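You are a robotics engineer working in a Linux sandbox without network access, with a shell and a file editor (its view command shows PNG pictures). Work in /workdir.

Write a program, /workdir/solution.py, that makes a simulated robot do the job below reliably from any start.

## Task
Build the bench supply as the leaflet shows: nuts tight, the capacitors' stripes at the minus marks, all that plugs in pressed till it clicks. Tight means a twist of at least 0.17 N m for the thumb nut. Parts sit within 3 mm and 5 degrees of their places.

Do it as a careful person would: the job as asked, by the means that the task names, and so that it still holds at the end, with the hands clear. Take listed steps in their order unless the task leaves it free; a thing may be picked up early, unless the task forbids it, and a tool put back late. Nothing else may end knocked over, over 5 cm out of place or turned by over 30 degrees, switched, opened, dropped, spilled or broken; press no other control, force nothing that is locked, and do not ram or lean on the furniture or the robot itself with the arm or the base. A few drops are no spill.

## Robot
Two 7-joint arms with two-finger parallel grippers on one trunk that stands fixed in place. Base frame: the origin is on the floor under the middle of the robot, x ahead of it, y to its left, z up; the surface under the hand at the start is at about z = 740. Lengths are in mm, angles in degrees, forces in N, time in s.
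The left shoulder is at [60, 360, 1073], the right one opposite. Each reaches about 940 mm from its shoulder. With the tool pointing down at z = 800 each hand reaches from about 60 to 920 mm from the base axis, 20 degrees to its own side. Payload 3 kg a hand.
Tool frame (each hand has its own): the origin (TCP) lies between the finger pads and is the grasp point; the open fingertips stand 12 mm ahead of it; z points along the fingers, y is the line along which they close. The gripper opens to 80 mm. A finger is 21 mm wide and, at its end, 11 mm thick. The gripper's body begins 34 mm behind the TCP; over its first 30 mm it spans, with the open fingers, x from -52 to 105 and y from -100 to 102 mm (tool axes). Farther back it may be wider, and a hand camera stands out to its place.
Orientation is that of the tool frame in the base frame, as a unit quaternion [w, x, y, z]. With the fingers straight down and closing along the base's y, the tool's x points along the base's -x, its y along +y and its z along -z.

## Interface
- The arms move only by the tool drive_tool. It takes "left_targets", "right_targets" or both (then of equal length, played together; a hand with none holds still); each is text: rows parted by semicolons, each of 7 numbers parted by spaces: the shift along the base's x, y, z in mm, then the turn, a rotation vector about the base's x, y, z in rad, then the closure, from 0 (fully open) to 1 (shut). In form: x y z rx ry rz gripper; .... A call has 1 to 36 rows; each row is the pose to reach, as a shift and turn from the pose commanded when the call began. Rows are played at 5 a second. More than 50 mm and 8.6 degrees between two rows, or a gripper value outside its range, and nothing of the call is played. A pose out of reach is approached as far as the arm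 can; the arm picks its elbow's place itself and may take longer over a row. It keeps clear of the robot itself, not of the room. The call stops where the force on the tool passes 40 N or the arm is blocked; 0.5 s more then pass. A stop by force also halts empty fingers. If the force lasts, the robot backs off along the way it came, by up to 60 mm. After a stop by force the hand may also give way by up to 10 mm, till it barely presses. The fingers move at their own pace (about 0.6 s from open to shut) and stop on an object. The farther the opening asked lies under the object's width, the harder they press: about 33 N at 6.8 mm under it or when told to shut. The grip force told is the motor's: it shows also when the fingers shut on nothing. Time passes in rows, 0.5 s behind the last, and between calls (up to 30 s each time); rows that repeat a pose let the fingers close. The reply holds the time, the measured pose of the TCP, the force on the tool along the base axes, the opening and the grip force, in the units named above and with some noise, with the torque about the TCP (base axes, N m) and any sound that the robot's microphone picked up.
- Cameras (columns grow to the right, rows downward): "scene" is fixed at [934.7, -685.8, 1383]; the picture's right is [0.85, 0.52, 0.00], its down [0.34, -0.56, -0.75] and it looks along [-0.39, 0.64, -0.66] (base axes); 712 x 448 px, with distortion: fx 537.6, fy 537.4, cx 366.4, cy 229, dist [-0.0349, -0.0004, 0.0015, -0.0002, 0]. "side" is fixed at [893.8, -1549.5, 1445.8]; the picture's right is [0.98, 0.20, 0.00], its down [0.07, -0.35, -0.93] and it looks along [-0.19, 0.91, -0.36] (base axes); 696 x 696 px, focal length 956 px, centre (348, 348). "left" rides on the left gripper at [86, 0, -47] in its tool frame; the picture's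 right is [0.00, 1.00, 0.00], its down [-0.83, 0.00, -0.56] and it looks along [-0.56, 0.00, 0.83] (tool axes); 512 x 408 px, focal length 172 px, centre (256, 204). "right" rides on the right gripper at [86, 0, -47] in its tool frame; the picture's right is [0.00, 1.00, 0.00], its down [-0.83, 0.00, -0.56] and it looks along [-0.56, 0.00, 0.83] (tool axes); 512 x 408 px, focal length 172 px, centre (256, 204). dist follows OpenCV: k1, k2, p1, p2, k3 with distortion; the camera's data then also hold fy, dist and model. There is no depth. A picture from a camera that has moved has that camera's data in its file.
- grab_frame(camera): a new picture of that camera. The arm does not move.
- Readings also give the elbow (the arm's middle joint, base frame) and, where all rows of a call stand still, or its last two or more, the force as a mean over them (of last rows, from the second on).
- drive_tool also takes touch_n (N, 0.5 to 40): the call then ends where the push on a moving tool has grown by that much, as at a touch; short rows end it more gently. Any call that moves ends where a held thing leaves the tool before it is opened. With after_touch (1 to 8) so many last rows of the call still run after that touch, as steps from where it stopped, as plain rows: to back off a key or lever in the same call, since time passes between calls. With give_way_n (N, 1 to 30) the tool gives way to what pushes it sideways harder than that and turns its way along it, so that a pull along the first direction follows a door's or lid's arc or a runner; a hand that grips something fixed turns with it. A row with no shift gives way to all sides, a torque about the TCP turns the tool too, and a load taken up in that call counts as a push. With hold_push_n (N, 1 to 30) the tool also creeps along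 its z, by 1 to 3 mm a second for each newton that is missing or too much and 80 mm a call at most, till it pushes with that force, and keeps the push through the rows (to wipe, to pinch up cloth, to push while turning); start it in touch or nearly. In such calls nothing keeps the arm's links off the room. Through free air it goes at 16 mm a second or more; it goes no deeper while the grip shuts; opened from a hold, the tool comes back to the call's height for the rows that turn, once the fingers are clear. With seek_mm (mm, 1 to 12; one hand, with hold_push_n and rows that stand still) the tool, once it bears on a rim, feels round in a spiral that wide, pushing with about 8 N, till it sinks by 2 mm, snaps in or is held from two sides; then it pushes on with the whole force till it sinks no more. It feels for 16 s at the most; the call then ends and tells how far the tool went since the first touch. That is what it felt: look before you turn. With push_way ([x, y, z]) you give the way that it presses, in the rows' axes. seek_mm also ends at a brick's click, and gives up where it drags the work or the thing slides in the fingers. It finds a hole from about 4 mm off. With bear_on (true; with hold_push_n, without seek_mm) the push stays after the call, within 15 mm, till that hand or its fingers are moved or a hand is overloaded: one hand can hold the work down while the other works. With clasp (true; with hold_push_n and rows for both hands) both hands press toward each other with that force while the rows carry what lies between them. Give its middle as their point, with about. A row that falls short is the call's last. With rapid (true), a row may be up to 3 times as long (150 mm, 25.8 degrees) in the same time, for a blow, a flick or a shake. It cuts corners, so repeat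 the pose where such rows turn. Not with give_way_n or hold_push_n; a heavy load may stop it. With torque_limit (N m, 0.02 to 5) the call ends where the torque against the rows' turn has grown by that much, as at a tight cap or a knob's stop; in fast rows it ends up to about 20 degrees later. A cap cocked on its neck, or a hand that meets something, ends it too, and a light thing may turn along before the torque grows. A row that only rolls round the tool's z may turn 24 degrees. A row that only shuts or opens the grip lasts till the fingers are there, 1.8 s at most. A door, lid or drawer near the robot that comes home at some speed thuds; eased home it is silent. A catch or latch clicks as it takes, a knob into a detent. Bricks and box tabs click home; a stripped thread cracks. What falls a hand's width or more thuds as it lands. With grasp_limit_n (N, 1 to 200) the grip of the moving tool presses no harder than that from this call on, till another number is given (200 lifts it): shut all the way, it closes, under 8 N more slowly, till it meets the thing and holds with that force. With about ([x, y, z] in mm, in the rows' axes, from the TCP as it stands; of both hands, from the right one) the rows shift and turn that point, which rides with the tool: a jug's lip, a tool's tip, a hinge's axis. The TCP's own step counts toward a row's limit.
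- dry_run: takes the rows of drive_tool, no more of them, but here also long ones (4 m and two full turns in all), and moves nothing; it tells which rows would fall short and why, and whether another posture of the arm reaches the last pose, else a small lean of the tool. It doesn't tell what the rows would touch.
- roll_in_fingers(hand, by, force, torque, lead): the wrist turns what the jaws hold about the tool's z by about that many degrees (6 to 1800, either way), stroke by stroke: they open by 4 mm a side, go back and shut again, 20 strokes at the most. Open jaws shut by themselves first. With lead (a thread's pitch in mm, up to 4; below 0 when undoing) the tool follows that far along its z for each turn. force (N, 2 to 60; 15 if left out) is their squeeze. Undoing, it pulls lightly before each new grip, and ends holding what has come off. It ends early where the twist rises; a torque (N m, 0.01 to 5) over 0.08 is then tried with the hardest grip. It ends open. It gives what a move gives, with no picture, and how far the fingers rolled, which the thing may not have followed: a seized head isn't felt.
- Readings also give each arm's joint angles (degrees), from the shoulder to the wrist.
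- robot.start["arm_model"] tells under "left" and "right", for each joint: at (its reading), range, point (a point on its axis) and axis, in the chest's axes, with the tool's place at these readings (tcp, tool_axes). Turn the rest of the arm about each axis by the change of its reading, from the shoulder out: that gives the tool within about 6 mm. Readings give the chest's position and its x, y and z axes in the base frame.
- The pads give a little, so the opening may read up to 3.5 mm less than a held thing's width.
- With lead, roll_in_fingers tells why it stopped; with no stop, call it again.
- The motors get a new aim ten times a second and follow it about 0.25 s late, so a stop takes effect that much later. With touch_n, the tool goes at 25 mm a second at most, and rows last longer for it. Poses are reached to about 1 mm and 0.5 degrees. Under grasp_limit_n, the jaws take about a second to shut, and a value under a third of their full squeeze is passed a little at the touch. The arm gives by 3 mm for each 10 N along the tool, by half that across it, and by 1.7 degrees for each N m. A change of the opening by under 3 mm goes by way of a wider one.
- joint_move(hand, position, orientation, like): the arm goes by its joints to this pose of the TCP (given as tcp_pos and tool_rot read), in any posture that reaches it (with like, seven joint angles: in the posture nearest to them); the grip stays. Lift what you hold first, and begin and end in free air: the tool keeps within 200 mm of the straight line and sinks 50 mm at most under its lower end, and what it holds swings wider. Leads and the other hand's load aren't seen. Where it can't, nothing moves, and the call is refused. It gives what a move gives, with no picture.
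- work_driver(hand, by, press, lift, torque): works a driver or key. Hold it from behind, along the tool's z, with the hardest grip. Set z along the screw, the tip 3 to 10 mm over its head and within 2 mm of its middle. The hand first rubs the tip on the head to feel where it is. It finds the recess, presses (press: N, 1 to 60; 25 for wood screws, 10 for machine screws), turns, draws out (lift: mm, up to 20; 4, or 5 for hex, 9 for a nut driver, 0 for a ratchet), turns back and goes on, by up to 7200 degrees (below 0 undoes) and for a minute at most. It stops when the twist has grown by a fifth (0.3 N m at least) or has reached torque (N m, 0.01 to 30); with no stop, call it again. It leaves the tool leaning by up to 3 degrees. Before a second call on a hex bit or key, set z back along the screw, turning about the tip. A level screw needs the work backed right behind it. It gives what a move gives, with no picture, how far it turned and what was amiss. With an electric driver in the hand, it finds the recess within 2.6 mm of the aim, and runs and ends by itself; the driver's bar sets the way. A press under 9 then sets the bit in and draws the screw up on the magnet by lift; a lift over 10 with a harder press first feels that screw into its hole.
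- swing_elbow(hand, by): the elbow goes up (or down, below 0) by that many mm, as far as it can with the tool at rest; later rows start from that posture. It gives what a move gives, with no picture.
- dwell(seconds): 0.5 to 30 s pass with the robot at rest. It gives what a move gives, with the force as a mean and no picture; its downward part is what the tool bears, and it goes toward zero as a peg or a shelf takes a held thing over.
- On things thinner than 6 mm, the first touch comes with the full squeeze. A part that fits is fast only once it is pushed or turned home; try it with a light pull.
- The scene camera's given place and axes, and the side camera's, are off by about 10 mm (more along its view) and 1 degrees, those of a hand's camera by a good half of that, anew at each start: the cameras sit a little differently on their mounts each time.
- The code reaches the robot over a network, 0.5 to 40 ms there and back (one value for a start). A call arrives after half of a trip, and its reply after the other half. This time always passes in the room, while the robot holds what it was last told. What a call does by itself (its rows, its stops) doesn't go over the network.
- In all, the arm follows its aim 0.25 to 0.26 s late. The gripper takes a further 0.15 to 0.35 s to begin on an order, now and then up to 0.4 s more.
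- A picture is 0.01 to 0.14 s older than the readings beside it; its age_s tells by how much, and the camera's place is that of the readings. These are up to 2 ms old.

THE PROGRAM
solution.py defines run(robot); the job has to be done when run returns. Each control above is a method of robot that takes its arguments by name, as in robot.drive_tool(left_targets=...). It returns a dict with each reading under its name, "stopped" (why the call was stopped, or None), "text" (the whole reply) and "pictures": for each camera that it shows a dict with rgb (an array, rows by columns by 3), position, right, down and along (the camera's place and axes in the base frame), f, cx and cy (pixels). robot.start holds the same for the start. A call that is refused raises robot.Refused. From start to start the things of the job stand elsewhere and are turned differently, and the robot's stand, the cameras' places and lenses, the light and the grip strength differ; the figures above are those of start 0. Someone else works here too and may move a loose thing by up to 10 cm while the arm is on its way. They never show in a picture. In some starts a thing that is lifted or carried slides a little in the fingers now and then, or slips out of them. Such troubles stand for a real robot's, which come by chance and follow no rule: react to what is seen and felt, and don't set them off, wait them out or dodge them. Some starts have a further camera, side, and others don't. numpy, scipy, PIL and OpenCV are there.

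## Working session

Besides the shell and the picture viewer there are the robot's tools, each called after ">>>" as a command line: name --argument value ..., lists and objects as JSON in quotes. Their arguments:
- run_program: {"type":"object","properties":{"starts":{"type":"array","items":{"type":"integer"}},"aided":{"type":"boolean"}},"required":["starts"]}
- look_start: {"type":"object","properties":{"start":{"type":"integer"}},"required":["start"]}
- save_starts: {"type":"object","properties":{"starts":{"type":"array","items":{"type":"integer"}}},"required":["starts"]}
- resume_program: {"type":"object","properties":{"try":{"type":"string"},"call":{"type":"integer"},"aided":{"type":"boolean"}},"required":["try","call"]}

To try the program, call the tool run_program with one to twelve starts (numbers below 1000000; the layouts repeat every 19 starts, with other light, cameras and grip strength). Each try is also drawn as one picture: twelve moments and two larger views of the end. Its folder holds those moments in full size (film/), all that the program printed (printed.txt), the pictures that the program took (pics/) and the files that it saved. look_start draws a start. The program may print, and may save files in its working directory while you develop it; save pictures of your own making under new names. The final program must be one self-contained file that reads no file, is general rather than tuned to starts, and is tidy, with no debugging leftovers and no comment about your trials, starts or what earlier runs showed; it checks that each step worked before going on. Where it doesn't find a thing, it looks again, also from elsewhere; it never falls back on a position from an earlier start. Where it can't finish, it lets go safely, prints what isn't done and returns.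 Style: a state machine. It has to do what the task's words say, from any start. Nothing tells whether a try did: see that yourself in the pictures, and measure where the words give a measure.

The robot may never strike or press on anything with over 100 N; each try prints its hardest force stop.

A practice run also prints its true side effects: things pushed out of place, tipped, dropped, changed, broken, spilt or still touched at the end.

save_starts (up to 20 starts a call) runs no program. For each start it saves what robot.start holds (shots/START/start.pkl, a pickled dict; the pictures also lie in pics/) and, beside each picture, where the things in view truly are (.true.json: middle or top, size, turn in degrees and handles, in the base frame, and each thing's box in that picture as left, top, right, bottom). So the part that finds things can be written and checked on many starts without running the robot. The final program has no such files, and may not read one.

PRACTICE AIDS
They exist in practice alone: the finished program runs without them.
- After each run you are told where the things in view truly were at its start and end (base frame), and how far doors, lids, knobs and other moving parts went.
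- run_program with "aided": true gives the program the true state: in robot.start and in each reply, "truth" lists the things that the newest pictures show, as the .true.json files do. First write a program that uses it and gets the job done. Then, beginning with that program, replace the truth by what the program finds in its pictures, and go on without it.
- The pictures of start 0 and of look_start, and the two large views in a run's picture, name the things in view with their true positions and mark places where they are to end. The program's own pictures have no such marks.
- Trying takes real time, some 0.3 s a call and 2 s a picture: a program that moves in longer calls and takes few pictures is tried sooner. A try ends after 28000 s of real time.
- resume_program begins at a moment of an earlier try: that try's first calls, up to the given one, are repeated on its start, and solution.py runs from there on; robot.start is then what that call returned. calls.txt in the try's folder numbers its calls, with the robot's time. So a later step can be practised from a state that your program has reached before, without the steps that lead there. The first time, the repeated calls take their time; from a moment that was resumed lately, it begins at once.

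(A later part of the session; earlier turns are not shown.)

```bash
cd /workdir; cat src/g_bench.py src/f_arm.py
```

```text
# ---------------------------------------------------------------- the bench

# What there is to find: the kind, how many, and how high above the bench they stand.
STOCK = ((BOARD, 1, 12), (PANEL, 1, 0), (RING, 1, 0), (DISC, 1, 0), (SINK, 1, 32), (RELAY, 1, 32),
         (FUSE, 1, 32), (CAPACITOR, 2, 11), (RECTIFIER, 1, 11), (METER, 1, 0), (NUT, 3, 0), (SPACER, 2, 0),
         (FAN, 1, 0), (RED_KNOB, 1, 0), (BLUE_KNOB, 1, 0), (HIGH_RACK, 1, 0), (LOW_RACK, 1, 0), (TEST_RIG, 1, 0))
FURNITURE = (HIGH_RACK, LOW_RACK, TEST_RIG)
SURE = 0.5

# The rest of the hand in the tool frame: its middle, the camera and the wrist, and a bulge on either side.
HAND_BULK = (Box((24, 24), -40, -29.5), Box((56, 50), -90, -48, (60, 0)), Box((17, 50), -90, -53, (96.5, 0)),
             Box((110, 110), -260, -100))
BULGES = {side: (Ball(59.5, (0, y, -82.5)), Ball(55, (0, -y, -85))) for side, y in (("left", -55), ("right", 55))}
WRIST, STRAYS = Cylinder(58, -58, 132), (-33, 0, 33)
HAND_SKIN = np.vstack([solid.skin(14.0) for solid in HAND_BODY + HAND_BULK + BULGES["left"][:1] + BULGES["right"][:1]])
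WRIST_SKIN = WRIST.skin(30.0)
HAND_CORNERS = HAND_SKIN[ConvexHull(HAND_SKIN).vertices]
CELL = 4.0
CELLS = np.stack(np.meshgrid(np.arange(0, 1400, CELL), np.arange(-900, 900, CELL), indexing="ij"), -1)


def cells_of(points):
    return tuple(np.rint((points[:, :2] - CELLS[0, 0]) / CELL).astype(int).clip(0, np.array(CELLS.shape[:2]) - 1).T)


def best_chassis(area, freedom=None):
    return surest([fit(CHASSIS, pose, area.views, freedom=freedom) for pose in area.candidates(CHASSIS, 0, 3)])


def find_chassis(views):
    """The rough pose of the chassis, from single views that need not be exact."""
    for view in views:
        pose, share = best_chassis(Area([view], shift(550, 0, TABLE), (400, 600), 4.0), (20, 20, 20, 3, 3, 20))
        if share > 0.6:
            return placed(*pose[:2, 3], TABLE, yaw_of(pose))
    raise Trouble("the chassis is not to be seen")


def levelled(kind, pose):
    """The pose without a tilt that is too slight to be real."""
    if kind.span * math.radians(tilt_of(pose)) > 1.8:
        return pose
    x, y, z = carry(pose, kind.middle)
    if abs(z - kind.middle[2] - TABLE) < 2.5:
        z = TABLE + kind.middle[2]
    return placed(x, y, z, yaw_of(pose)) @ shift(*-kind.middle)


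class Bench:
    """What is known of the things on the bench."""

    def __init__(self, chassis):
        self.chassis, self.things, self.leaflet = chassis, [chassis], None
        self.last_seen, self.holes, self.outline = {}, [], None

    def all(self, kind):
        return [thing for thing in self.things if thing.kind is kind]

    def loose(self, kind):
        return [thing for thing in self.all(kind) if thing.base is None]

    def others(self, thing):
        return [other for other in self.things if other is not thing]

    def missing(self):
        return [kind for kind, count, _ in STOCK if kind not in FURNITURE and len(self.all(kind)) < count]

    def seat(self, step):
        return self.all(step.base)[0].pose @ step.seat

    def move(self, thing, pose):
        """Notes a new pose of the thing, and of all that is built on it."""
        for rider in self.things:
            if rider.base is thing:
                self.move(rider, pose @ inverse(thing.pose) @ rider.pose)
        thing.pose = pose

    def follow_chassis(self, view):
        """Notes where the view shows the chassis, sought round about if need be; tells whether it shows well."""
        chassis = self.chassis
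        pose, share = fit(CHASSIS, chassis.pose, [view], self.others(chassis))
        if share < 0.6:
            for guess in Area([view], pose, (250, 200), 2.6).candidates(CHASSIS, 0, 4):
                self.move(chassis, guess)
                guess, better = fit(CHASSIS, guess, [view], self.others(chassis))
                if better > max(share + 0.15, 0.55):
                    pose, share = guess, better
        self.move(chassis, pose)
        return share > 0.48

    def lose(self, thing):
        self.things.remove(thing)
        self.last_seen[thing.kind] = thing.pose

    def last_pose(self, kind):
        return self.last_seen.get(kind, self.chassis.pose)

    def take_stock(self, views):
        """Searches the views for all the parts. The bench is taken to reach as far as they stand."""
        areas = [Area(views, self.chassis.pose @ shift(60, 50), (470, 230), step) for step in (1.3, 2.6)]
        for kind, count, rest in STOCK:
            for pose, sureness in search(kind, rest, areas[kind.radius > 50], self.things):
                if len(self.all(kind)) < count and all(distance(pose, thing.pose) > 12 for thing in self.all(kind)):
                    if sureness > (0.25 if kind in FURNITURE else SURE):
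                        self.things.append(Thing(kind, pose))
                    else:
                        self.last_seen.setdefault(kind, pose)
        self.things += [Thing(STAND, raised(board.pose, -12)) for board in self.all(BOARD)]
        self.outline = cv2.convexHull(self.obstacles()[:, :2].astype(np.float32))
        for thing in self.things[1:]:
            if not self.orient(thing, views, self.chassis.pose):
                self.lose(thing)

    def found(self, kind, pose, views):
        """Notes a missing part at this pose; returns it, or None if the views do not tell its turn."""
        thing = Thing(kind, levelled(kind, min((pose @ flip for flip in kind.flips), key=tilt_of)))
        if not self.orient(thing, views, self.last_pose(kind)):
            return None
        self.things.append(thing)
        return thing

    def orient(self, thing, views, like):
        """Settles the turn that the outline leaves open, if the views tell it. Parts in a rack lie along it.

        A part that is the same from both sides is taken to be turned more or less like the given pose.
        """
        kind, others = thing.kind, self.others(thing)
        racks = [rack for rack in others if rack.kind in FURNITURE and upright(thing.pose) and kind.pins
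                 and abs(rack.gap(thing.pose[None, :3, 3])[0]) < 2.5
                 and not (kind.period and abs(wrap(yaw_of(thing.pose) - yaw_of(rack.pose), 180)) > 10)]
        if racks:
            thing.pose = placed(*thing.pose[:2, 3], racks[0].skin()[:, 2].max(), yaw_of(racks[0].pose))
        if kind is CAPACITOR and racks:
            contrasts = [stripe_contrast(thing.pose @ turn("z", yaw), views, others) for yaw in (0, 180)]
            thing.pose = thing.pose @ turn("z", 180 * np.argmax(contrasts))
            if np.ptp(contrasts) < 0.15:
                return False
        elif kind is CAPACITOR:
            thing.pose = turned_by_stripe(thing, views, others)
        elif kind is METER:
            thing.pose = turned_by_dial(thing, views, others)
        elif kind.period == 180 and thing.pose[:3, 0] @ like[:3, 0] < 0:
            thing.pose = thing.pose @ turn("z", 180)
        if racks and all(distance(thing.pose, hole.pose) > 5 for hole in self.holes):
            self.holes.append(Thing(kind, thing.pose))
        return True

    def obstacles(self, without=None):
        return np.vstack([thing.skin() for thing in self.others(without)])

    def before_leaflet(self, points):
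        return ((points - self.leaflet[1]) @ self.leaflet[0]).min() if self.leaflet else math.inf

    def room(self, arm, tool, opening, obstacles, most):
        """How far the hand stays from the obstacles, the bench and the leaflet at this pose.

        What is lower than the fingertips does not count for the fingers.
        """
        corners = carry(tool, HAND_CORNERS)
        tips = carry(tool, [(x, y, 12) for x in (-10.5, 10.5) for y in (-opening / 2 - 11, opening / 2 + 11)])
        gaps = [most if tips[:, 2].min() > TABLE + 1 else -most, corners[:, 2].min() - TABLE - 4,
                self.before_leaflet(np.vstack([corners, tips]))]
        wrists = [arm.wrist(tool, stray) for stray in STRAYS]
        pieces = [(fingers(opening), tool, tips[:, 2].min() - 1, 90),
                  (HAND_BODY + HAND_BULK + BULGES[arm.side], tool, corners[:, 2].min() - most, 230),
                  *[((WRIST,), wrist, wrist[2, 3] - 145 - most, 170) for wrist in wrists]]
        for solids, pose, lowest, span in pieces:
            points = obstacles[obstacles[:, 2] > lowest]
            points = carry(inverse(pose), points[(np.abs(points[:, :2] - pose[:2, 3]) < span).all(1)])
            gaps += [solid.gap(points).min() for solid in solids if len(points) and min(gaps) > -3]
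        return float(min(gaps))

    def skyline(self, without):
        """For each of the CELLS, how high the things near it reach."""
        heights, points = np.full(CELLS.shape[:2], TABLE), self.obstacles(without)
        if self.leaflet:
            normal, point = self.leaflet
            heights = (point[2] - (CELLS - point[:2]) @ normal[:2] / normal[2]).clip(TABLE, TABLE + 300)
        np.maximum.at(heights, cells_of(points), points[:, 2])
        return cv2.dilate(heights, cv2.getStructuringElement(cv2.MORPH_ELLIPSE, (7, 7)))

    def route(self, arm, goal, thing=None, held=None):
        """The rows that take the hand over all that is on its way. With a thing in it, it goes low and slowly."""
        stride, margin = (25, 18) if thing else (40, 22)
        openings = [arm.opening] if thing else np.linspace(arm.opening, 80 * (1 - arm.closure), 4)
        body = np.vstack([HAND_SKIN, *[finger.skin(8.0) for opening in openings for finger in fingers(round(opening))]]
                         + ([carry(held, thing.kind.skin)] if thing else []))
        rows, skyline, needs = [arm.pose] + arm.line(arm.pose, goal, stride), self.skyline(thing), []
        for row in rows:
            points = np.vstack([carry(row, body)] + [carry(arm.wrist(row, stray), WRIST_SKIN) for stray in STRAYS])
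            rise = margin + (skyline[cells_of(points)] - points[:, 2]).max()
            needs.append(row[2, 3] + (rise if thing else max(rise, 0)))
        needs = np.r_[arm.pose[2, 3], maximum_filter1d(needs, 3), goal[2, 3]]
        heights = np.minimum(np.maximum.accumulate(needs), np.maximum.accumulate(needs[::-1])[::-1])
        marks = [arm.pose, *[raised(row, z - row[2, 3]) for row, z in zip(rows, heights[1:])], goal]
        return [between(start, end, share) for start, end in zip(marks, marks[1:])
                for share in np.linspace(0, 1, math.ceil(distance(start, end) / (1.2 * stride) + 0.001) + 1)[1:]]

    def inside(self, point):
        """How far the point is inside the outline of the bench."""
        return cv2.pointPolygonTest(self.outline, point[:2].tolist(), True)

    def places(self, spacing):
        """A grid of points on the bench, and how far inside its outline each is."""
        spots = itertools.product(range(-600, 700, spacing), range(-240, 400, spacing), [0])
        grid = carry(self.chassis.pose, list(spots))
        return grid, np.array([self.inside(point) for point in grid])

    def free_spots(self, without):
        """The places on the bench that have the most room around them."""
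        grid, inside = self.places(12)
        gaps = np.minimum(KDTree(self.obstacles(without)[:, :2]).query(grid[:, :2])[0], 1.5 * inside + 20)
        gaps = np.minimum(gaps, [self.before_leaflet(point) - 30 for point in grid])
        return grid[apart(grid, gaps, 80, 3)]

    def hiding_places(self, kind):
        """Where to look for a missing part: where it was last, then farther and farther from there."""
        first = np.r_[carry(self.last_pose(kind), kind.middle)[:2], TABLE]
        grid, inside = self.places(120)
        away = np.linalg.norm(grid - first, axis=1)
        return [first] + [grid[i] for i in np.argsort(away) if inside[i] > -45 and away[i] > 50]


# ---------------------------------------------------------------- an arm

CAMERA = np.array([86.0, 0.0, -47.0])
MOST_ROWS = 36
DOWN = [0, 0, -1]
# The joint angles of either arm at its home beside the bench, and when it is ready over the bench.
HOME_POSTURE, READY_POSTURE = [0, -48, 0, 163, 0, 65, 0], [32, 20, 0, 103, 0, 57, 0]


class Trouble(Exception):
    """Something did not go as it should."""


class Slip(Trouble):
    """The part is no longer in the hand."""


def tip_depth(lean):
    """How far the lowest corner of the fingertips is under the TCP."""
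    return 12 * math.cos(math.radians(lean)) + 10.5 * abs(math.sin(math.radians(lean)))


def closure_for(opening):
    return float(np.clip(1 - opening / 80, 0, 1))


def steps_for(way, stride, turning=8.0):
    return max(np.linalg.norm(way[:3]) / stride, np.linalg.norm(way[3:]) / turning)


def eased(steps):
    """The shares of a way of so many full steps at which the rows lie, slow at both ends."""
    count = math.ceil(steps) + 2 if steps > 2 else math.ceil(1.5 * steps + 0.01)
    speeds = np.minimum(np.minimum(np.arange(count), np.arange(count)[::-1]) + 1, 3)
    return np.cumsum(speeds) / speeds.sum()


class Arm:
    """One arm with its hand and camera. Every move is worked out from the measured pose.

    held is the pose, in the tool frame, of the part that it carries.
    """

    def __init__(self, robot, side, sounds):
        self.robot, self.side, self.sounds = robot, side, sounds
        self.outward = 1 if side == "left" else -1
        self.shoulder = np.array([60.0, 360.0 * self.outward, 1073.0])
        self.home = shift(350, 400 * self.outward, 1050) @ pointing_down(0)
        self.ready = shift(600, 20 * self.outward, 995) @ pointing_down(-32 * self.outward)
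        self.mount, self.bench_colour = np.eye(4), np.zeros(3)
        self.closure, self.held = 0.0, None
        self.read(robot.start)

    def read(self, reply):
        w, x, y, z = reply[self.side + "_tool_rot"]
        self.pose = shift(*reply[self.side + "_tcp_pos"])
        self.pose[:3, :3] = Rotation.from_quat([x, y, z, w]).as_matrix()
        self.opening = reply[self.side + "_opening"]
        self.force = np.array(reply[self.side + "_wrist_force"])
        self.text, self.stopped = reply.get("text", ""), reply.get("stopped")
        self.listen(reply)

    def listen(self, reply):
        self.sounds += re.findall(r"\b(snap|pop)\b", " ".join(re.findall("heard:.*", reply.get("text", ""))))
        return reply

    def to_wrist(self, pose):
        """The way from the shoulder to the wrist, with the tool at this pose."""
        return pose[:3, 3] - 207 * pose[:3, 2] - self.shoulder

    def wrist(self, pose, stray=0):
        """About where the wrist's cross joint is, which sits off the tool's axis; z is that joint's axis.

        As the arm puts its elbow, the joint may stray round the tool's axis by some degrees.
        """
        way = self.to_wrist(pose) @ pose[:3, :3]
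        middle = 45 * self.outward
        roll = middle + np.clip(wrap(math.degrees(math.atan2(way[1], -way[0])) - middle), -162, 162)
        return pose @ placed(0, 0, -207, stray - roll) @ shift(88) @ turn("x", -90)

    def spare_reach(self, pose):
        """How much farther the arm could stretch at this pose of the tool."""
        return 719 - float(np.linalg.norm(self.wrist(pose)[:3, 3] - self.shoulder))

    def within_reach(self, pose, spare):
        """The pose, drawn toward the shoulder till the arm has this much reach to spare."""
        way = self.to_wrist(pose)[:2]
        return shift(*way / np.linalg.norm(way) * min(self.spare_reach(pose) - spare, 0)) @ pose

    def spare_bend(self, pose):
        """How much farther the wrist could bend outward at this pose of the tool."""
        way = self.wrist(pose)[:3, 3] - self.shoulder
        length, level = np.linalg.norm(way), np.linalg.norm(way[:2])
        forearm = math.acos(min((length ** 2 + 47624) / (786 * length), 1)) - math.atan2(way[2], level)
        return math.degrees(math.atan2(-pose[2, 2], pose[:2, 2] @ way[:2] / level) - forearm) + 12

    def easy_yaw(self, pose):
        """The yaw at which the last joint is in the middle of its range, with the tool here."""
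        way = self.to_wrist(pose)
        return math.degrees(math.atan2(way[1], way[0])) - 45 * self.outward

    def spare_turn(self, pose):
        return 164 - abs(wrap(heading_of(pose)[0] - self.easy_yaw(pose)))

    def comfort(self, pose):
        """Up to 1: how far the joints are from their limits; below 0 the pose is out of reach."""
        return min(1.0, self.spare_reach(pose) / 25, (self.spare_turn(pose) + 15) / 30, self.spare_bend(pose) / 10)

    def stance(self, pose):
        """A pose as x, y, z, yaw, lean and bank, the yaw counted the way round that the last joint allows."""
        (yaw, lean, bank), easy = heading_of(pose), self.easy_yaw(pose)
        return np.array([*pose[:3, 3], easy + wrap(yaw - easy), lean, bank])

    def line(self, start, goal, stride=40.0, turning=8.0):
        """The rows from start to goal."""
        first, way = self.stance(start), self.stance(goal) - self.stance(start)
        shares = eased(max(steps_for(way, stride, turning), angle(start, goal) / turning))
        if np.abs(way[3:]).max() < 20:
            return [between(start, goal, share) for share in shares]
        spare = min(self.spare_reach(start), self.spare_reach(goal), 15)
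        return [self.within_reach(shift(*v[:3]) @ pointing_down(*v[3:]), spare)
                for v in first + shares[:-1, None] * way] + [goal]

    def rows(self, poses):
        rows, turned = [], np.zeros(3)
        for pose in poses:
            short = twist(self.pose, pose)
            long = short * (1 - 2 * np.pi / (np.linalg.norm(short) + 1e-9))
            turned = min(short, long, key=lambda way: np.linalg.norm(way - turned))
            rows.append([*(pose[:3, 3] - self.pose[:3, 3]), *turned, self.closure])
        return {self.side + "_targets": "; ".join(" ".join(f"{value:.4f}" for value in row) for row in rows)}

    def reaches(self, goals):
        """Whether the arm could go through the goals in straight lines."""
        legs = [self.line(*ends) for ends in zip([self.pose, *goals], goals)]
        poses = [row for leg in legs for row in leg[::-8][::-1]]
        try:
            return "fall short" not in self.listen(self.robot.dry_run(**self.rows(poses)))["text"]
        except self.robot.Refused:
            return False

    def drive(self, poses, **options):
        """Plays the poses as rows; tells whether they ran to their end."""
        for first in range(0, len(poses), MOST_ROWS):
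            self.read(self.robot.drive_tool(**self.rows(poses[first:first + MOST_ROWS]), **options))
            if self.held is not None and "left the tool" in self.text:
                raise Slip("the part has slipped out of the fingers")
            if self.stopped or "out of reach" in self.text:
                return False
        return True

    def glide(self, *goals, stride=40.0, **options):
        """Goes through the goals in straight lines; tells whether it got to the last."""
        rows = [row for ends in zip([self.pose, *goals], goals) for row in self.line(*ends, stride)]
        return self.drive(rows if options else rows + rows[-1:], **options)

    def swing(self, pose, posture):
        """Goes by its joints to a pose in free air, in the posture nearest to this one."""
        x, y, z, w = Rotation.from_matrix(pose[:3, :3]).as_quat().tolist()
        try:
            self.read(self.robot.joint_move(hand=self.side, position=pose[:3, 3].tolist(),
                                            orientation=[w, x, y, z], like=posture))
        except self.robot.Refused:
            self.glide(pose)
        if distance(self.pose, pose) > 20:
            raise Trouble("the arm was stopped on its way")

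    def press(self, force, depth):
        """Goes straight down till it presses with this force, by depth at most, and lets off again."""
        self.glide(raised(self.pose, -depth), stride=1.5, touch_n=force)

    def seek(self):
        """Feels round for the hole that the part in hand has just missed."""
        self.drive([self.pose] * 2, hold_push_n=10, push_way=DOWN, seek_mm=4)

    def set_opening(self, opening, **options):
        self.closure = closure_for(opening)
        self.drive([self.pose] * 2, **options)

    def view(self, reply):
        return View(reply["pictures"][self.side], self.pose, self.opening, self.mount, self.bench_colour)

    def look(self):
        return self.view(self.listen(self.robot.grab_frame(camera=self.side)))
```

```bash
cd /workdir; cat src/e_find.py src/c_parts.py
```

```text
# ---------------------------------------------------------------- finding things

class Area:
    """A level patch of the bench as all the views together show it from above."""

    def __init__(self, views, frame, half, step=1.0):
        self.views, self.frame, self.step = views, frame, step
        self.grid = np.stack(np.meshgrid(*[np.arange(-h, h, step) for h in half]), -1)
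        self.fields = {}

    def points(self, height):
        return carry(self.frame, np.dstack([self.grid, np.full(self.grid.shape[:2], height)]))

    def edge_field(self, height):
        """At each place, the direction (as twice its angle) and sureness of an edge at that height."""
        if height not in self.fields:
            points = self.points(height).astype(np.float32)
            total, weights = 0.0, 1e-9
            for view in self.views:
                pixels = view.project(points)
                weight = view.worth(points) * cv2.erode(view.shows(pixels).astype(np.float32), None)
                picture = view.sample(pixels)
                gx, gy = (cv2.Sobel(picture, cv2.CV_32F, *order) for order in ((1, 0), (0, 1)))
                xx, yy, xy = (np.einsum("ijk,ijk->ij", a, b) for a, b in ((gx, gx), (gy, gy), (gx, gy)))
                total = total + np.array([xx - yy, 2 * xy]) * (weight / (xx + yy + 70 ** 2))
                weights = weights + weight
            self.fields[height] = (total / weights).astype(np.float32)
        return self.fields[height]

    def scores(self, kind, rest, yaw):
        """How well the part's outline lies on the edges, for each place of its middle."""
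        outline, size = kind.outline, math.ceil(kind.radius / self.step) + 1
        cells = np.rint(carry(turn("z", yaw), outline[:, :3])[:, :2] / self.step).astype(int) + size
        doubled = 2 * (np.arctan2(outline[:, 4], outline[:, 3]) + math.radians(yaw))
        total, heights = 0.0, 3 * np.rint((rest + outline[:, 2]) / 3)
        for height in np.unique(heights):
            level = heights == height
            if level.mean() < 0.1:
                continue
            for edges, wave in zip(self.edge_field(height), (np.cos, np.sin)):
                stencil = np.zeros((2 * size + 1,) * 2, np.float32)
                np.add.at(stencil, (cells[level, 1], cells[level, 0]), -wave(doubled[level]))
                total = total + cv2.filter2D(edges, -1, stencil, borderType=cv2.BORDER_CONSTANT)
        return total / len(outline)

    def candidates(self, kind, rest, count):
        """The poses where the part's outline fits best."""
        turns = math.ceil(math.radians(kind.period) * kind.radius / (3 * self.step)) or 1
        yaws = np.arange(turns) * kind.period / turns
        scores = np.array([self.scores(kind, rest, yaw) for yaw in yaws])
        best, which = scores.max(0), scores.argmax(0)
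        peaks = np.argwhere(best >= cv2.dilate(best, np.ones((9, 9))))
        peaks = peaks[np.argsort(-best[tuple(peaks.T)])][:count]
        return [self.frame @ placed(*self.grid[i, j], rest, yaws[which[i, j]]) for i, j in peaks]


def colour_of(points, views, others=()):
    """The colour of these points in each view that shows them, and the worth of those views."""
    colours, weights = [], []
    for view in views:
        shown = points[view.clear(points, others)]
        if len(shown) > len(points) / 3:
            colours.append(view.tones(np.median(view.sample(view.project(shown)[None])[0], axis=0)))
            weights.append(float(view.worth(shown).mean()))
    return np.reshape(colours, (-1, 3)), np.array(weights)


def alike(tones, colour):
    spread = np.r_[0.13 + 0.3 * np.abs(colour[:2]), 0.7]
    return np.exp(-0.5 * (((tones - colour) / spread) ** 2).sum(-1))


def coated(kind, tones):
    """From 0 to 1: whether these could be the part's colours, in light or shade."""
    return np.max([alike(tones + (0, 0, shade), coat)
                   for coat in kind.coats or [kind.colour] for shade in (0, 0.6)], axis=0)


def likeness(kind, pose, views, others):
    """From 0 to 1: whether the part has its colour at this pose."""
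    if upright(pose):
        colours, weights = colour_of(carry(pose, kind.face[:, :3]), views, others)
        return float(alike(colours, kind.colour) @ weights / (weights.sum() + 1e-12))
    core = carry(pose, kind.core)
    tones = [view.tones(view.sample(view.project(core)[None])[0])[view.clear(core, others)] for view in views]
    return min(1.0, 1.5 * coated(kind, np.vstack(tones)).sum() / (sum(map(len, tones)) + 1e-12))


def judge(kind, pose, views, others):
    """Fits the part near this pose; returns the pose and, from 0 to 1, how sure it is to be there."""
    face = carry(pose, kind.face[:, :3])
    views = sorted(views, key=lambda view: -view.worth(face).mean() * view.clear(face, others).mean())[:6]
    if likeness(kind, pose, views, others) < 0.03:
        return pose, 0.0
    pose, share = fit(kind, pose, views, others, reaches=(3, 2, 1.5))
    return pose, share * likeness(kind, pose, views, others) ** 0.3


def search(kind, rest, area, others):
    """All the places in the area where such a part may stand at that height, the surest first."""
    found, large = [], kind.radius > 50
    for pose in area.candidates(kind, rest, 8 if large else 30):
        body = carry(pose, kind.skin[kind.skin[:, 2] > 1])
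        if all(thing.gap(body).min() > -4.5 for thing in others):
            found += [judge(kind, pose @ placed(0, aside, 0, yaw), area.views, others)
                      for yaw in ((0, 180) if kind.period == 360 else (0,))
                      for aside in ((0, -3, 3) if large else (0,))]
    return sorted(found, key=lambda entry: -entry[1])


SIDES = Rotation.create_group("O")


class Clues:
    """Where one view has edges and a part's colours, for trying very many poses of the part at once."""

    def __init__(self, view, kind):
        self.view, self.kind = view, kind
        self.coat = coated(kind, view.tones(view.colours)).astype(np.float32) * view.open
        picture = np.log(view.colours + 25)
        gx, gy = (cv2.Sobel(picture, cv2.CV_32F, *order) for order in ((1, 0), (0, 1)))
        xx, yy, xy = (np.einsum("ijk,ijk->ij", a, b) for a, b in ((gx, gx), (gy, gy), (gx, gy)))
        self.edges = np.dstack([xx - yy, 2 * xy]) * (view.open / (xx + yy + 0.6))[..., None]

    def at(self, picture, pixels):
        column, row = np.moveaxis(np.rint(pixels).astype(int), -1, 0)
        return picture[row.clip(0, len(picture) - 1), column.clip(0, picture.shape[1] - 1)]

    def promise(self, middles):
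        """Whether there is anything like the part about each of these points."""
        size = self.kind.span * self.view.focal / 160
        busy = cv2.GaussianBlur(np.linalg.norm(self.edges, axis=2), (0, 0), size / 1.5)
        coat = cv2.GaussianBlur(self.coat, (0, 0), size / 3)
        return self.at(coat * np.minimum(busy, 0.2), self.view.project(middles))

    def scores(self, turns, middles, blur):
        """How well the part fits for each of these turns (matrices) with its middle at these points."""
        kind, view = self.kind, self.view
        sights = np.einsum("nji,nj->ni", turns, view.eye - middles)
        edges, backs = kind.looks[(sights @ SIGHTS.T).argmax(1)], turns.transpose(0, 2, 1)
        points = (edges[..., :3] - kind.middle) @ backs + middles[:, None]
        pixels = view.project(points)
        x, y = np.moveaxis(view.project(points + edges[..., 3:] @ backs) - pixels, -1, 0)
        found = self.at(cv2.GaussianBlur(self.edges, (0, 0), blur) * (0.6 + 0.7 * blur), pixels)
        lined = (found[..., 0] * (y * y - x * x) - found[..., 1] * 2 * x * y) / (x * x + y * y + 0.02)
        coat = self.at(self.coat, view.project((kind.core - kind.middle) @ backs + middles[:, None]))
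        return lined.clip(-0.3, 0.8).mean(1) * np.minimum(1.5 * coat.mean(1) + 0.1, 1)


def apart(points, scores, spacing, count):
    """The indices of the best of the points that keep this distance from each other."""
    chosen, scores = [], scores.copy()
    while len(chosen) < count and scores.max() > -np.inf:
        chosen.append(scores.argmax())
        scores[np.linalg.norm(points - points[chosen[-1]], axis=1) < spacing] = -np.inf
    return chosen


def guesses(kind, views, target, reach, others):
    """Poses near the target in which the part may lie, whichever way up: random tries, the best bred on."""
    chance, clues = np.random.default_rng(0), [Clues(view, kind) for view in views]
    near = [thing for thing in others if math.dist(thing.pose[:2, 3], target[:2]) < thing.kind.radius + 2 * reach]
    least = max(-kind.solids[0].gap(kind.middle[None])[0] - 3, 2)

    def clearance(points):
        return np.min([points[:, 2] - TABLE] + [thing.gap(points) for thing in near], axis=0)

    middles = (*target[:2], TABLE) + chance.uniform((-reach, -reach, least), (reach, reach, 75), (150000, 3))
    gaps = clearance(middles)
    middles = middles[(gaps > least) & (gaps < kind.span + 3)]
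    promise = np.mean([np.log(clue.promise(middles) + 0.01) for clue in clues], axis=0)
    promise[promise < np.quantile(promise, 0.8)] = -np.inf
    places = middles[apart(middles, promise, 0.8 * kind.span, 30)]
    shown = np.array([view.clear(places, others) for view in views])
    origins = chance.integers(len(places), size=50000)
    lying = Rotation.from_rotvec(chance.uniform(0, 2 * np.pi, (35000, 1)) * UP) * SIDES[chance.integers(24, size=35000)]
    turns = Rotation.concatenate([lying, Rotation.random(15000, random_state=0)])
    middles, scale = places[origins], min(0.25 * kind.span, 8)
    for blur in np.geomspace(1.2 + kind.span / 10, 1.0, 6):
        turns = Rotation.from_rotvec(chance.normal(0, 0.7 * scale / kind.span, middles.shape)) * turns
        middles = middles + chance.normal(0, scale, middles.shape)
        scores = sum(clue.scores(turns.as_matrix(), middles, blur) * seen[origins] for clue, seen in zip(clues, shown))
        scores *= np.where(clearance(middles) < least, 0.5, 1) / (shown.sum(0)[origins] + 1)
        ends = np.hstack([middles, middles + kind.span * turns.apply(UP)])
        best = apart(ends, scores, 0.5 * kind.span, 60)
        poses = [shift(*middles[i]) @ spin(turns[i].as_rotvec()) @ shift(*-kind.middle) for i in best]
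        best = np.repeat(best, 200)
        turns, middles, origins, scale = turns[best], middles[best], origins[best], 0.62 * scale
    return poses[:12]


def laid(kind, pose):
    """The part tilted to the nearest pose in which it can rest on something level."""
    planes, down = ConvexHull(kind.skin - kind.middle).equations, -pose[2, :3]
    for _ in range(10):
        down = planes[(planes[:, :3] @ down / planes[:, 3]).argmin(), :3]
    tilt = Rotation.align_vectors([-UP], [pose[:3, :3] @ down])[0].as_rotvec()
    middle = carry(pose, kind.middle)
    return shift(*middle) @ spin(tilt) @ shift(*-middle) @ pose


def could_rest(kind, pose, others):
    """Whether something bears the part at this pose, and the body of nothing else passes through it."""
    skin, body = carry(pose, kind.skin), carry(pose, kind.skin[kind.skin[:, 2] > -0.1])
    inward = body.mean(0) - body
    inner = body + 2 * inward / np.linalg.norm(inward, axis=1, keepdims=True) + 2 * UP
    for thing in others:
        points = carry(inverse(thing.pose), inner)
        if thing.kind is not PANEL and hidden(thing.kind.solids[:1], points, points.mean(0), 0).any():
            return False
    return min([skin[:, 2].min() - TABLE] + [thing.gap(skin).min() for thing in others]) < 3


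def settle(kind, pose, views, others, tilting=20):
    """Fits the part near this pose; returns the pose and how sure it is to be there."""
    pose, share = fit(kind, pose, views, others, (20, 20, 20, tilting, tilting, 20), reaches=(4, 3, 2, 1.5))
    body = carry(pose, kind.skin[kind.skin[:, 2] > (1 if upright(pose) else -99)])
    taken = any(thing.gap(body).min() < -6.5 or np.median(thing.gap(carry(pose, kind.core))) < 0 for thing in others)
    if taken or carry(pose, kind.skin)[:, 2].min() < TABLE - 3:
        return pose, 0.0
    return pose, share * likeness(kind, pose, views, others) ** 0.3 * (1 if could_rest(kind, pose, others) else 0.65)


def turned_over(kind, pose, way):
    """The pose after this turn about the middle of the part's body."""
    middle = kind.core.mean(0)
    return pose @ shift(*middle) @ way @ shift(*-middle)


def climbed(kind, pose, sureness, views, others):
    """Moves the part along its own axes for as long as it fits clearly better."""
    while True:
        step, better = surest(settle(kind, pose @ shift(*way * axis), views, others)
                              for axis in np.eye(3) for way in (-6, 6))
        if better < sureness + 0.02:
            return pose, sureness
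        pose, sureness = step, better


def find_anyhow(kind, views, target, reach, others, hint):
    """The likeliest pose of the part near the target or the hint, however it has fallen, and how sure that is."""
    area = Area(views, shift(*target[:2], TABLE), (reach + kind.radius,) * 2, 1.3 + 1.3 * (kind.radius > 50))
    poses = [hint] + [pose for rest in (0, 10, 32) for pose in area.candidates(kind, rest, 3)]
    if kind is SINK:
        poses += [pose @ shift(-22.3, 0, 14.9) @ turn("y", 90)
                  for rest in (0, 9, 15, 21, 32) for pose in area.candidates(FINS_UP, rest, 2)]
    found = [settle(kind, pose, views, others) for pose in poses + guesses(kind, views, target, reach, others)]
    pose, sureness = climbed(kind, *surest(found), views, others)
    found = [settle(kind, turned_over(kind, pose, spin(way)), views, others) for way in SIDES.as_rotvec()]
    found.append((pose, sureness))
    least = 0.8 * max(entry[1] for entry in found)
    pose, sureness = max((entry for entry in found if entry[1] >= least),
                         key=lambda entry: evidence(kind, entry[0], views, others))
    pose, sureness = climbed(kind, pose, sureness, views, others)
    if kind.pins and kind.period:
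        pose = max(pose, turned_over(kind, pose, turn("y", 180)),
                   key=lambda pose: evidence(kind, pose, views, others) + 200 * pin_contrast(kind, pose, views, others))
    resting, nearly = settle(kind, laid(kind, pose), views, others, tilting=0)
    alone = all(thing.gap(carry(resting, kind.skin)).min() > 5 for thing in others)
    return (resting, nearly) if nearly > (0.7 if alone else 0.92) * sureness else (pose, sureness)


def find_leaflet(points, front):
    """The steep plane that most of the points lie on: its normal toward front and a point on it."""
    points = points[(points[:, 2] > TABLE + 20) & (points[:, 2] < TABLE + 300)]
    best, chance = points[:0], np.random.default_rng(0)
    for _ in range(400 if len(points) > 30 else 0):
        a, b, c = points[chance.choice(len(points), 3, replace=False)]
        normal = np.cross(b - a, c - a)
        normal /= np.linalg.norm(normal) + 1e-9
        near = points[np.abs((points - a) @ normal) < 2]
        if 0.1 < abs(normal[2]) < 0.8 and len(near) > len(best):
            best = near
    if len(best) < 30:
        return None
    middle = best.mean(0)
    normal = np.linalg.svd(best - middle, full_matrices=False)[2][2]
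    return normal * np.sign((front - middle) @ normal), middle


def stripe_contrast(pose, views, others):
    """How much paler a capacitor at this pose is on its -y side than next to it; a little, if that is not seen."""
    bearings = np.radians(np.array([-50, -40, -8, 0, 8, 40, 50]) - 90)
    ways = np.c_[np.cos(bearings), np.sin(bearings), 0 * bearings] @ pose[:3, :3].T
    side = pose[:3, 3] + 10.9 * ways + np.arange(10, 30, 4)[:, None, None] * pose[:3, 2]
    total, weights = 0.015, 0.05
    for view in views:
        sight = (view.eye - side[2, 3]) / np.linalg.norm(view.eye - side[2, 3])
        flanks = [i for i in (0, 1, 5, 6) if ways[i] @ sight > 0.3]
        if flanks and ways[3] @ sight > 0.35 and view.clear(side.reshape(-1, 3), others).all():
            colours = np.log(view.sample(view.project(side)).clip(0) + 4)
            pale = np.median(colours[..., 2] - 0.6 * colours[..., 0], axis=0)
            total += (ways[3] @ sight) * (pale[2:5].min() - pale[flanks].mean())
            weights += ways[3] @ sight
    return total / weights


def pin_contrast(kind, pose, views, others):
    """Up to 1: how much the part's pins at this pose stand out; a little, if they are not seen."""
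    points = carry(pose, [(*pin.at, z) for pin in kind.solids if pin.low < 0 for z in (-2, -3.5, -5)])
    body, contrasts = Thing(replace(kind, solids=kind.solids[:1]), pose), [0.3]
    for view in views:
        side = np.cross(pose[:3, 2], view.eye - points[0])
        lines = points + np.outer((-2.8, 0, 2.8), side / np.linalg.norm(side))[:, None]
        steps = np.diff(np.log(view.sample(view.project(lines)).clip(0) + 15), axis=0)
        contrasts += list(np.linalg.norm(steps, axis=2).min(0)[view.clear(points, [*others, body])])
    return min(np.mean(contrasts), 1)


def turned_by_stripe(thing, views, others):
    """The capacitor's pose, end for end and about its axis, as its stripe and its pins show."""
    middle = shift(*thing.kind.core.mean(0))
    frames = [thing.pose @ middle @ turn("x", flip) @ turn("z", roll)
              for flip in (0, 180) for roll in range(0, 360, 20)]
    poses = [fit(STRIPED, frame @ inverse(middle), views, others, (3, 3, 3, 3, 3, 10), frame, reaches=(3, 2, 1.5))[0]
             for frame in frames]
    return max(poses, key=lambda pose: evidence(STRIPED, pose, views, others)
               + 40 * stripe_contrast(pose, views, others) + 40 * pin_contrast(CAPACITOR, pose, views, others))


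def turned_by_dial(thing, views, others):
    """The meter's pose, turned so that its letter, which is below the middle, stands upright."""
    below, above = (colour_of(carry(thing.pose, circle(1.2, 28.3, (0, y))[:, :3]), views, others) for y in (-4, 4))
    brightness = [colours[:, 2] @ weights / (weights.sum() + 1e-12) for colours, weights in (below, above)]
    return thing.pose @ turn("z", 180 * (brightness[0] > brightness[1]))


# ---------------------------------------------------------------- the parts

SIGHTS = Rotation.random(500, random_state=0).apply(UP)


def spread_over(rows, count):
    return rows[np.linspace(0, len(rows) - 1, count).astype(int)]


@dataclass(eq=False)
class Kind:
    """A part's shape about the middle of the face it sits on; x runs along the chassis.

    The first solid is its body. face holds points of its top that have its colour: log red/green,
    log blue/green and log brightness, all against the bench; coats are the colours of its sides,
    where they differ. It looks the same again when turned by period (0: round), or by flip about x.
    """
    name: str
    solids: list
    face: np.ndarray
    colour: tuple
    marks: list = field(default_factory=list)
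    period: float = 0.0
    coats: tuple = ()
    flip: int = 360

    def edges(self, eye):
        """The edges that show from this eye."""
        edges = np.vstack([s.edges(eye) for s in self.solids if s.drawn] + self.marks)
        return edges[~hidden(self.solids, edges[:, :3], eye, -0.25)]

    @cached_property
    def middle(self):
        return (self.skin.min(0) + self.skin.max(0)) / 2

    @cached_property
    def flips(self):
        return [shift(*self.middle) @ turn("x", flip) @ shift(*-self.middle) for flip in range(0, 360, self.flip)]

    @cached_property
    def span(self):
        return float(np.linalg.norm(self.skin - self.middle, axis=1).max())

    @cached_property
    def core(self):
        """Some points well inside the body."""
        skin = self.solids[0].skin(4.0)
        return spread_over(skin + 0.3 * (skin.mean(0) - skin), 24)

    @cached_property
    def looks(self):
        """For each of the SIGHTS, an equal number of the edges that show from there."""
        return np.array([spread_over(self.edges(self.middle + 150 * sight), 56) for sight in SIGHTS])

    @cached_property
    def skin(self):
        return np.vstack([solid.skin(4.0) for solid in self.solids])

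    @cached_property
    def outline(self):
        """The level edges that show from straight above."""
        edges = np.vstack([s.lines[s.lines[:, 2] == s.high] for s in self.solids if s.drawn]
                          + [mark for mark in self.marks if not mark[:, 5].any()])
        return edges[~hidden(self.solids, edges[:, :3], 1e4 * UP, -0.25)]

    @cached_property
    def pins(self):
        """How far its pins stand out; without any it can stand on the bench."""
        return max(0.0, -self.skin[:, 2].min())

    @cached_property
    def radius(self):
        return float(np.linalg.norm(self.skin[:, :2], axis=1).max())


@dataclass(eq=False)
class Thing:
    """A part in the room. Once it is built in, base is the thing that it sits on."""
    kind: Kind
    pose: np.ndarray
    base: "Thing" = None

    def skin(self):
        return carry(self.pose, self.kind.skin)

    def gap(self, points):
        local = carry(inverse(self.pose), points)
        return np.min([solid.gap(local) for solid in self.kind.solids], axis=0)


def pins(spread):
    return [Cylinder(1.5, -7, 0, (0, y)) for y in (-spread, spread)]


TALL_STUD, SHORT_STUDS = (-95, 44), ((-117, -43), (43, -43))
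FUSE_HOLDER, SINK_SEAT, FAN_SLOT = (-42, 45), (-3, 45), (43, 45)
PANEL_SLOTS = ((101, -66), (101, 66))
SOCKETS = (-45, -15, 14, 44)
FINS = [6.04 * fin + side for fin in range(-3, 4) for side in (-0.75, 0.75)]
WINDOW, SHAFTS = (0, 36), ((0, -9.7), (0, -46.7))
WHITE, BLACK, WOOD = (0.03, -0.03, 0.1), (0.02, 0.08, -1.1), (0.28, -0.42, 0.0)

CHASSIS = Kind("chassis", [
    Box((270, 154.4), 6.5, 9), *[Box((270, 2.8), 6.5, 18, (0, y)) for y in (-78.6, 78.6)],
    Cylinder(3, 9, 69, TALL_STUD), *[Cylinder(2.5, 9, 42, at) for at in SHORT_STUDS],
    Cylinder(8.8, 9, 43, FUSE_HOLDER), Box((24.1, 48.1), 9, 17, SINK_SEAT),
    Box((22.2, 52), 9, 22, FAN_SLOT), *[Box((52, 12), 9, 17, at) for at in PANEL_SLOTS]],
    rectangle((150, 40), 9, (-10, -20)), (-0.26, 0.2, -0.3), [circle(30, 9.4, TALL_STUD)], 360)
BOARD = Kind("board", [Box((186, 56), 0, 2), Box((116.2, 22.2), 2, 10), Box((20, 9), 2, 11, (-78, -22))],
             rectangle((130, 50), 2), (-0.64, -0.34, -0.75),
             [circle(3.4, 2, (x, 0)) for x in (-80, 80)]
             + [circle(2.5, 10, (x, y)) for x in SOCKETS for y in (-5, 5)], 360)
PANEL = Kind("panel", [Box((56.4, 140.3), 40, 42.8), *[Box((39.6, 3), 0, 40, (0, y)) for y in (-66, 66)],
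                       *[Cylinder(3, 43, 56, at, drawn=False) for at in SHAFTS]],
             rectangle((46, 130), 43), (0.04, -0.13, 0.3), [rectangle((35.8, 30.3), 42.8, WINDOW)], 360)
STAND = Kind("board's stand", [Box((186, 56), 0, 12)], rectangle((130, 8), 12), WOOD, [], 180)
LOW_RACK = Kind("low rack", [Box((150, 40), 0, 11)], rectangle((130, 34), 11), WOOD,
                [circle(2.7, 11.5, at) for at in corners((138, 28), (0, 0))], 180)
HIGH_RACK = Kind("high rack", [Box((150, 56), 0, 32)], rectangle((80, 46), 32), WOOD,
                 [circle(2.7, 32.5, at) for at in corners((138, 44), (0, 0))], 180)
TEST_RIG = Kind("test rig", [Box((99, 92), 12, 46), Box((136, 113), 0, 12, drawn=False)],
                rectangle((88, 80), 46), (0.0, 0.12, -0.8), [], 180)
SPACER = Kind("spacer", [Cylinder(7, 0, 14)], circle(5.2, 14), WHITE, [circle(3.4, 13.7), circle(3.4, 0.3)], flip=180)
RING = Kind("transformer", [Cylinder(29.1, 8.3, 22.5), Cylinder(24, 0, 30, drawn=False)],
            circle(20, 30), (0.6, -0.47, -0.55), flip=180)
DISC = Kind("clamp disc", [Cylinder(21.8, 0, 2), Cylinder(8.7, 2, 12)],
            circle(16, 2), WHITE, [circle(4, 11.7), circle(4, 0)])
NUT = Kind("thumb nut", [Cylinder(11.9, 6.2, 15.6), Cylinder(7, 0, 6.2)],
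           circle(7.5, 15.6), (0.22, -0.75, -0.5), [circle(3.4, 15.6), circle(3.4, 0)])
CAPACITOR = Kind("capacitor", [Cylinder(10.9, 0.5, 34.5), *pins(5)], circle(5, 34.5), (0.02, 0.03, -0.15),
                 [circle(8.8, 34.7)], coats=((0.55, -0.08, -0.6),))
STRIPED = replace(CAPACITOR, marks=CAPACITOR.marks + [segment((x, -9.7, 1), (x, -9.7, 34), 2) for x in (-5.4, 5.4)])
RECTIFIER = Kind("rectifier", [Box((19.6, 21.4), 0.3, 13.7), *pins(5)],
                 circle(7, 13.7), BLACK, [circle(2.6, 13.7)], 180)
RELAY = Kind("relay", [Box((19.6, 25.6), 0.3, 21.7), *pins(5)], circle(6, 21.7), (-0.68, 0.45, -0.45), [], 180)
FUSE = Kind("fuse carrier", [Cylinder(8.2, 0, 12.8), Cylinder(4, -27, 0)],
            circle(4, 12.8), (0.19, -1.08, -0.2))
SINK = Kind("heat sink", [Box((29.8, 49.8), 0, 44.7, drawn=False), *pins(15),
                          *[Box((29.8, 1.5), 0, 44.7, (0, y)) for y in (-24.15, 24.15)]],
            rectangle((1, 40), 44.7), (0.02, 0.04, -0.2),
            [segment((3 * x, y, z), (14.9 * x, y, z)) for x in (-1, 1) for y in FINS for z in (0, 44.7)]
            + [segment((x, y, 0), (x, y, 44.7), 9) for x in (-14.9, 14.9) for y in FINS]
            + [segment((x, 6.04 * fin + 1, z), (x, 6.04 * fin + 5, z))
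               for x in (-2.5, 2.5) for fin in range(-4, 4) for z in (0, 44.7)],
            180, (WHITE, BLACK, (-0.26, 0.2, -0.8)))
FINS_UP = replace(SINK, solids=[Box((44.7, 49.8), 0, 29.8, drawn=False)],
                  marks=[segment((-22.3, y, 29.8), (22.3, y, 29.8)) for y in (*FINS, -24.9, -23.4, 23.4, 24.9)])
FAN = Kind("fan", [Box((12, 41), 0, 41)], rectangle((4, 30), 41), BLACK,
           [circle(radius, x)[:, (2, 0, 1, 5, 3, 4)] + (0, 0, 20.5, 0, 0, 0) for radius in (8.5, 18) for x in (-6, 6)],
           180, flip=90)
METER = Kind("meter", [Box((42.7, 37), 16, 28.3), Box((33.5, 28), 0, 16)], circle(11, 28.3), WHITE,
             [rectangle((37.3, 30.2), 28.4)], 180, (WHITE, BLACK))
RED_KNOB, BLUE_KNOB = (
    Kind(name, [Cylinder(10.2, 0.4, 15.9)], circle(6, 16.8), colour, [circle(9.1, 16.8), circle(3.5, 0.4)])
    for name, colour in (("red knob", (1.1, 0.0, -0.7)), ("blue knob", (-0.5, 0.6, -0.6))))
```

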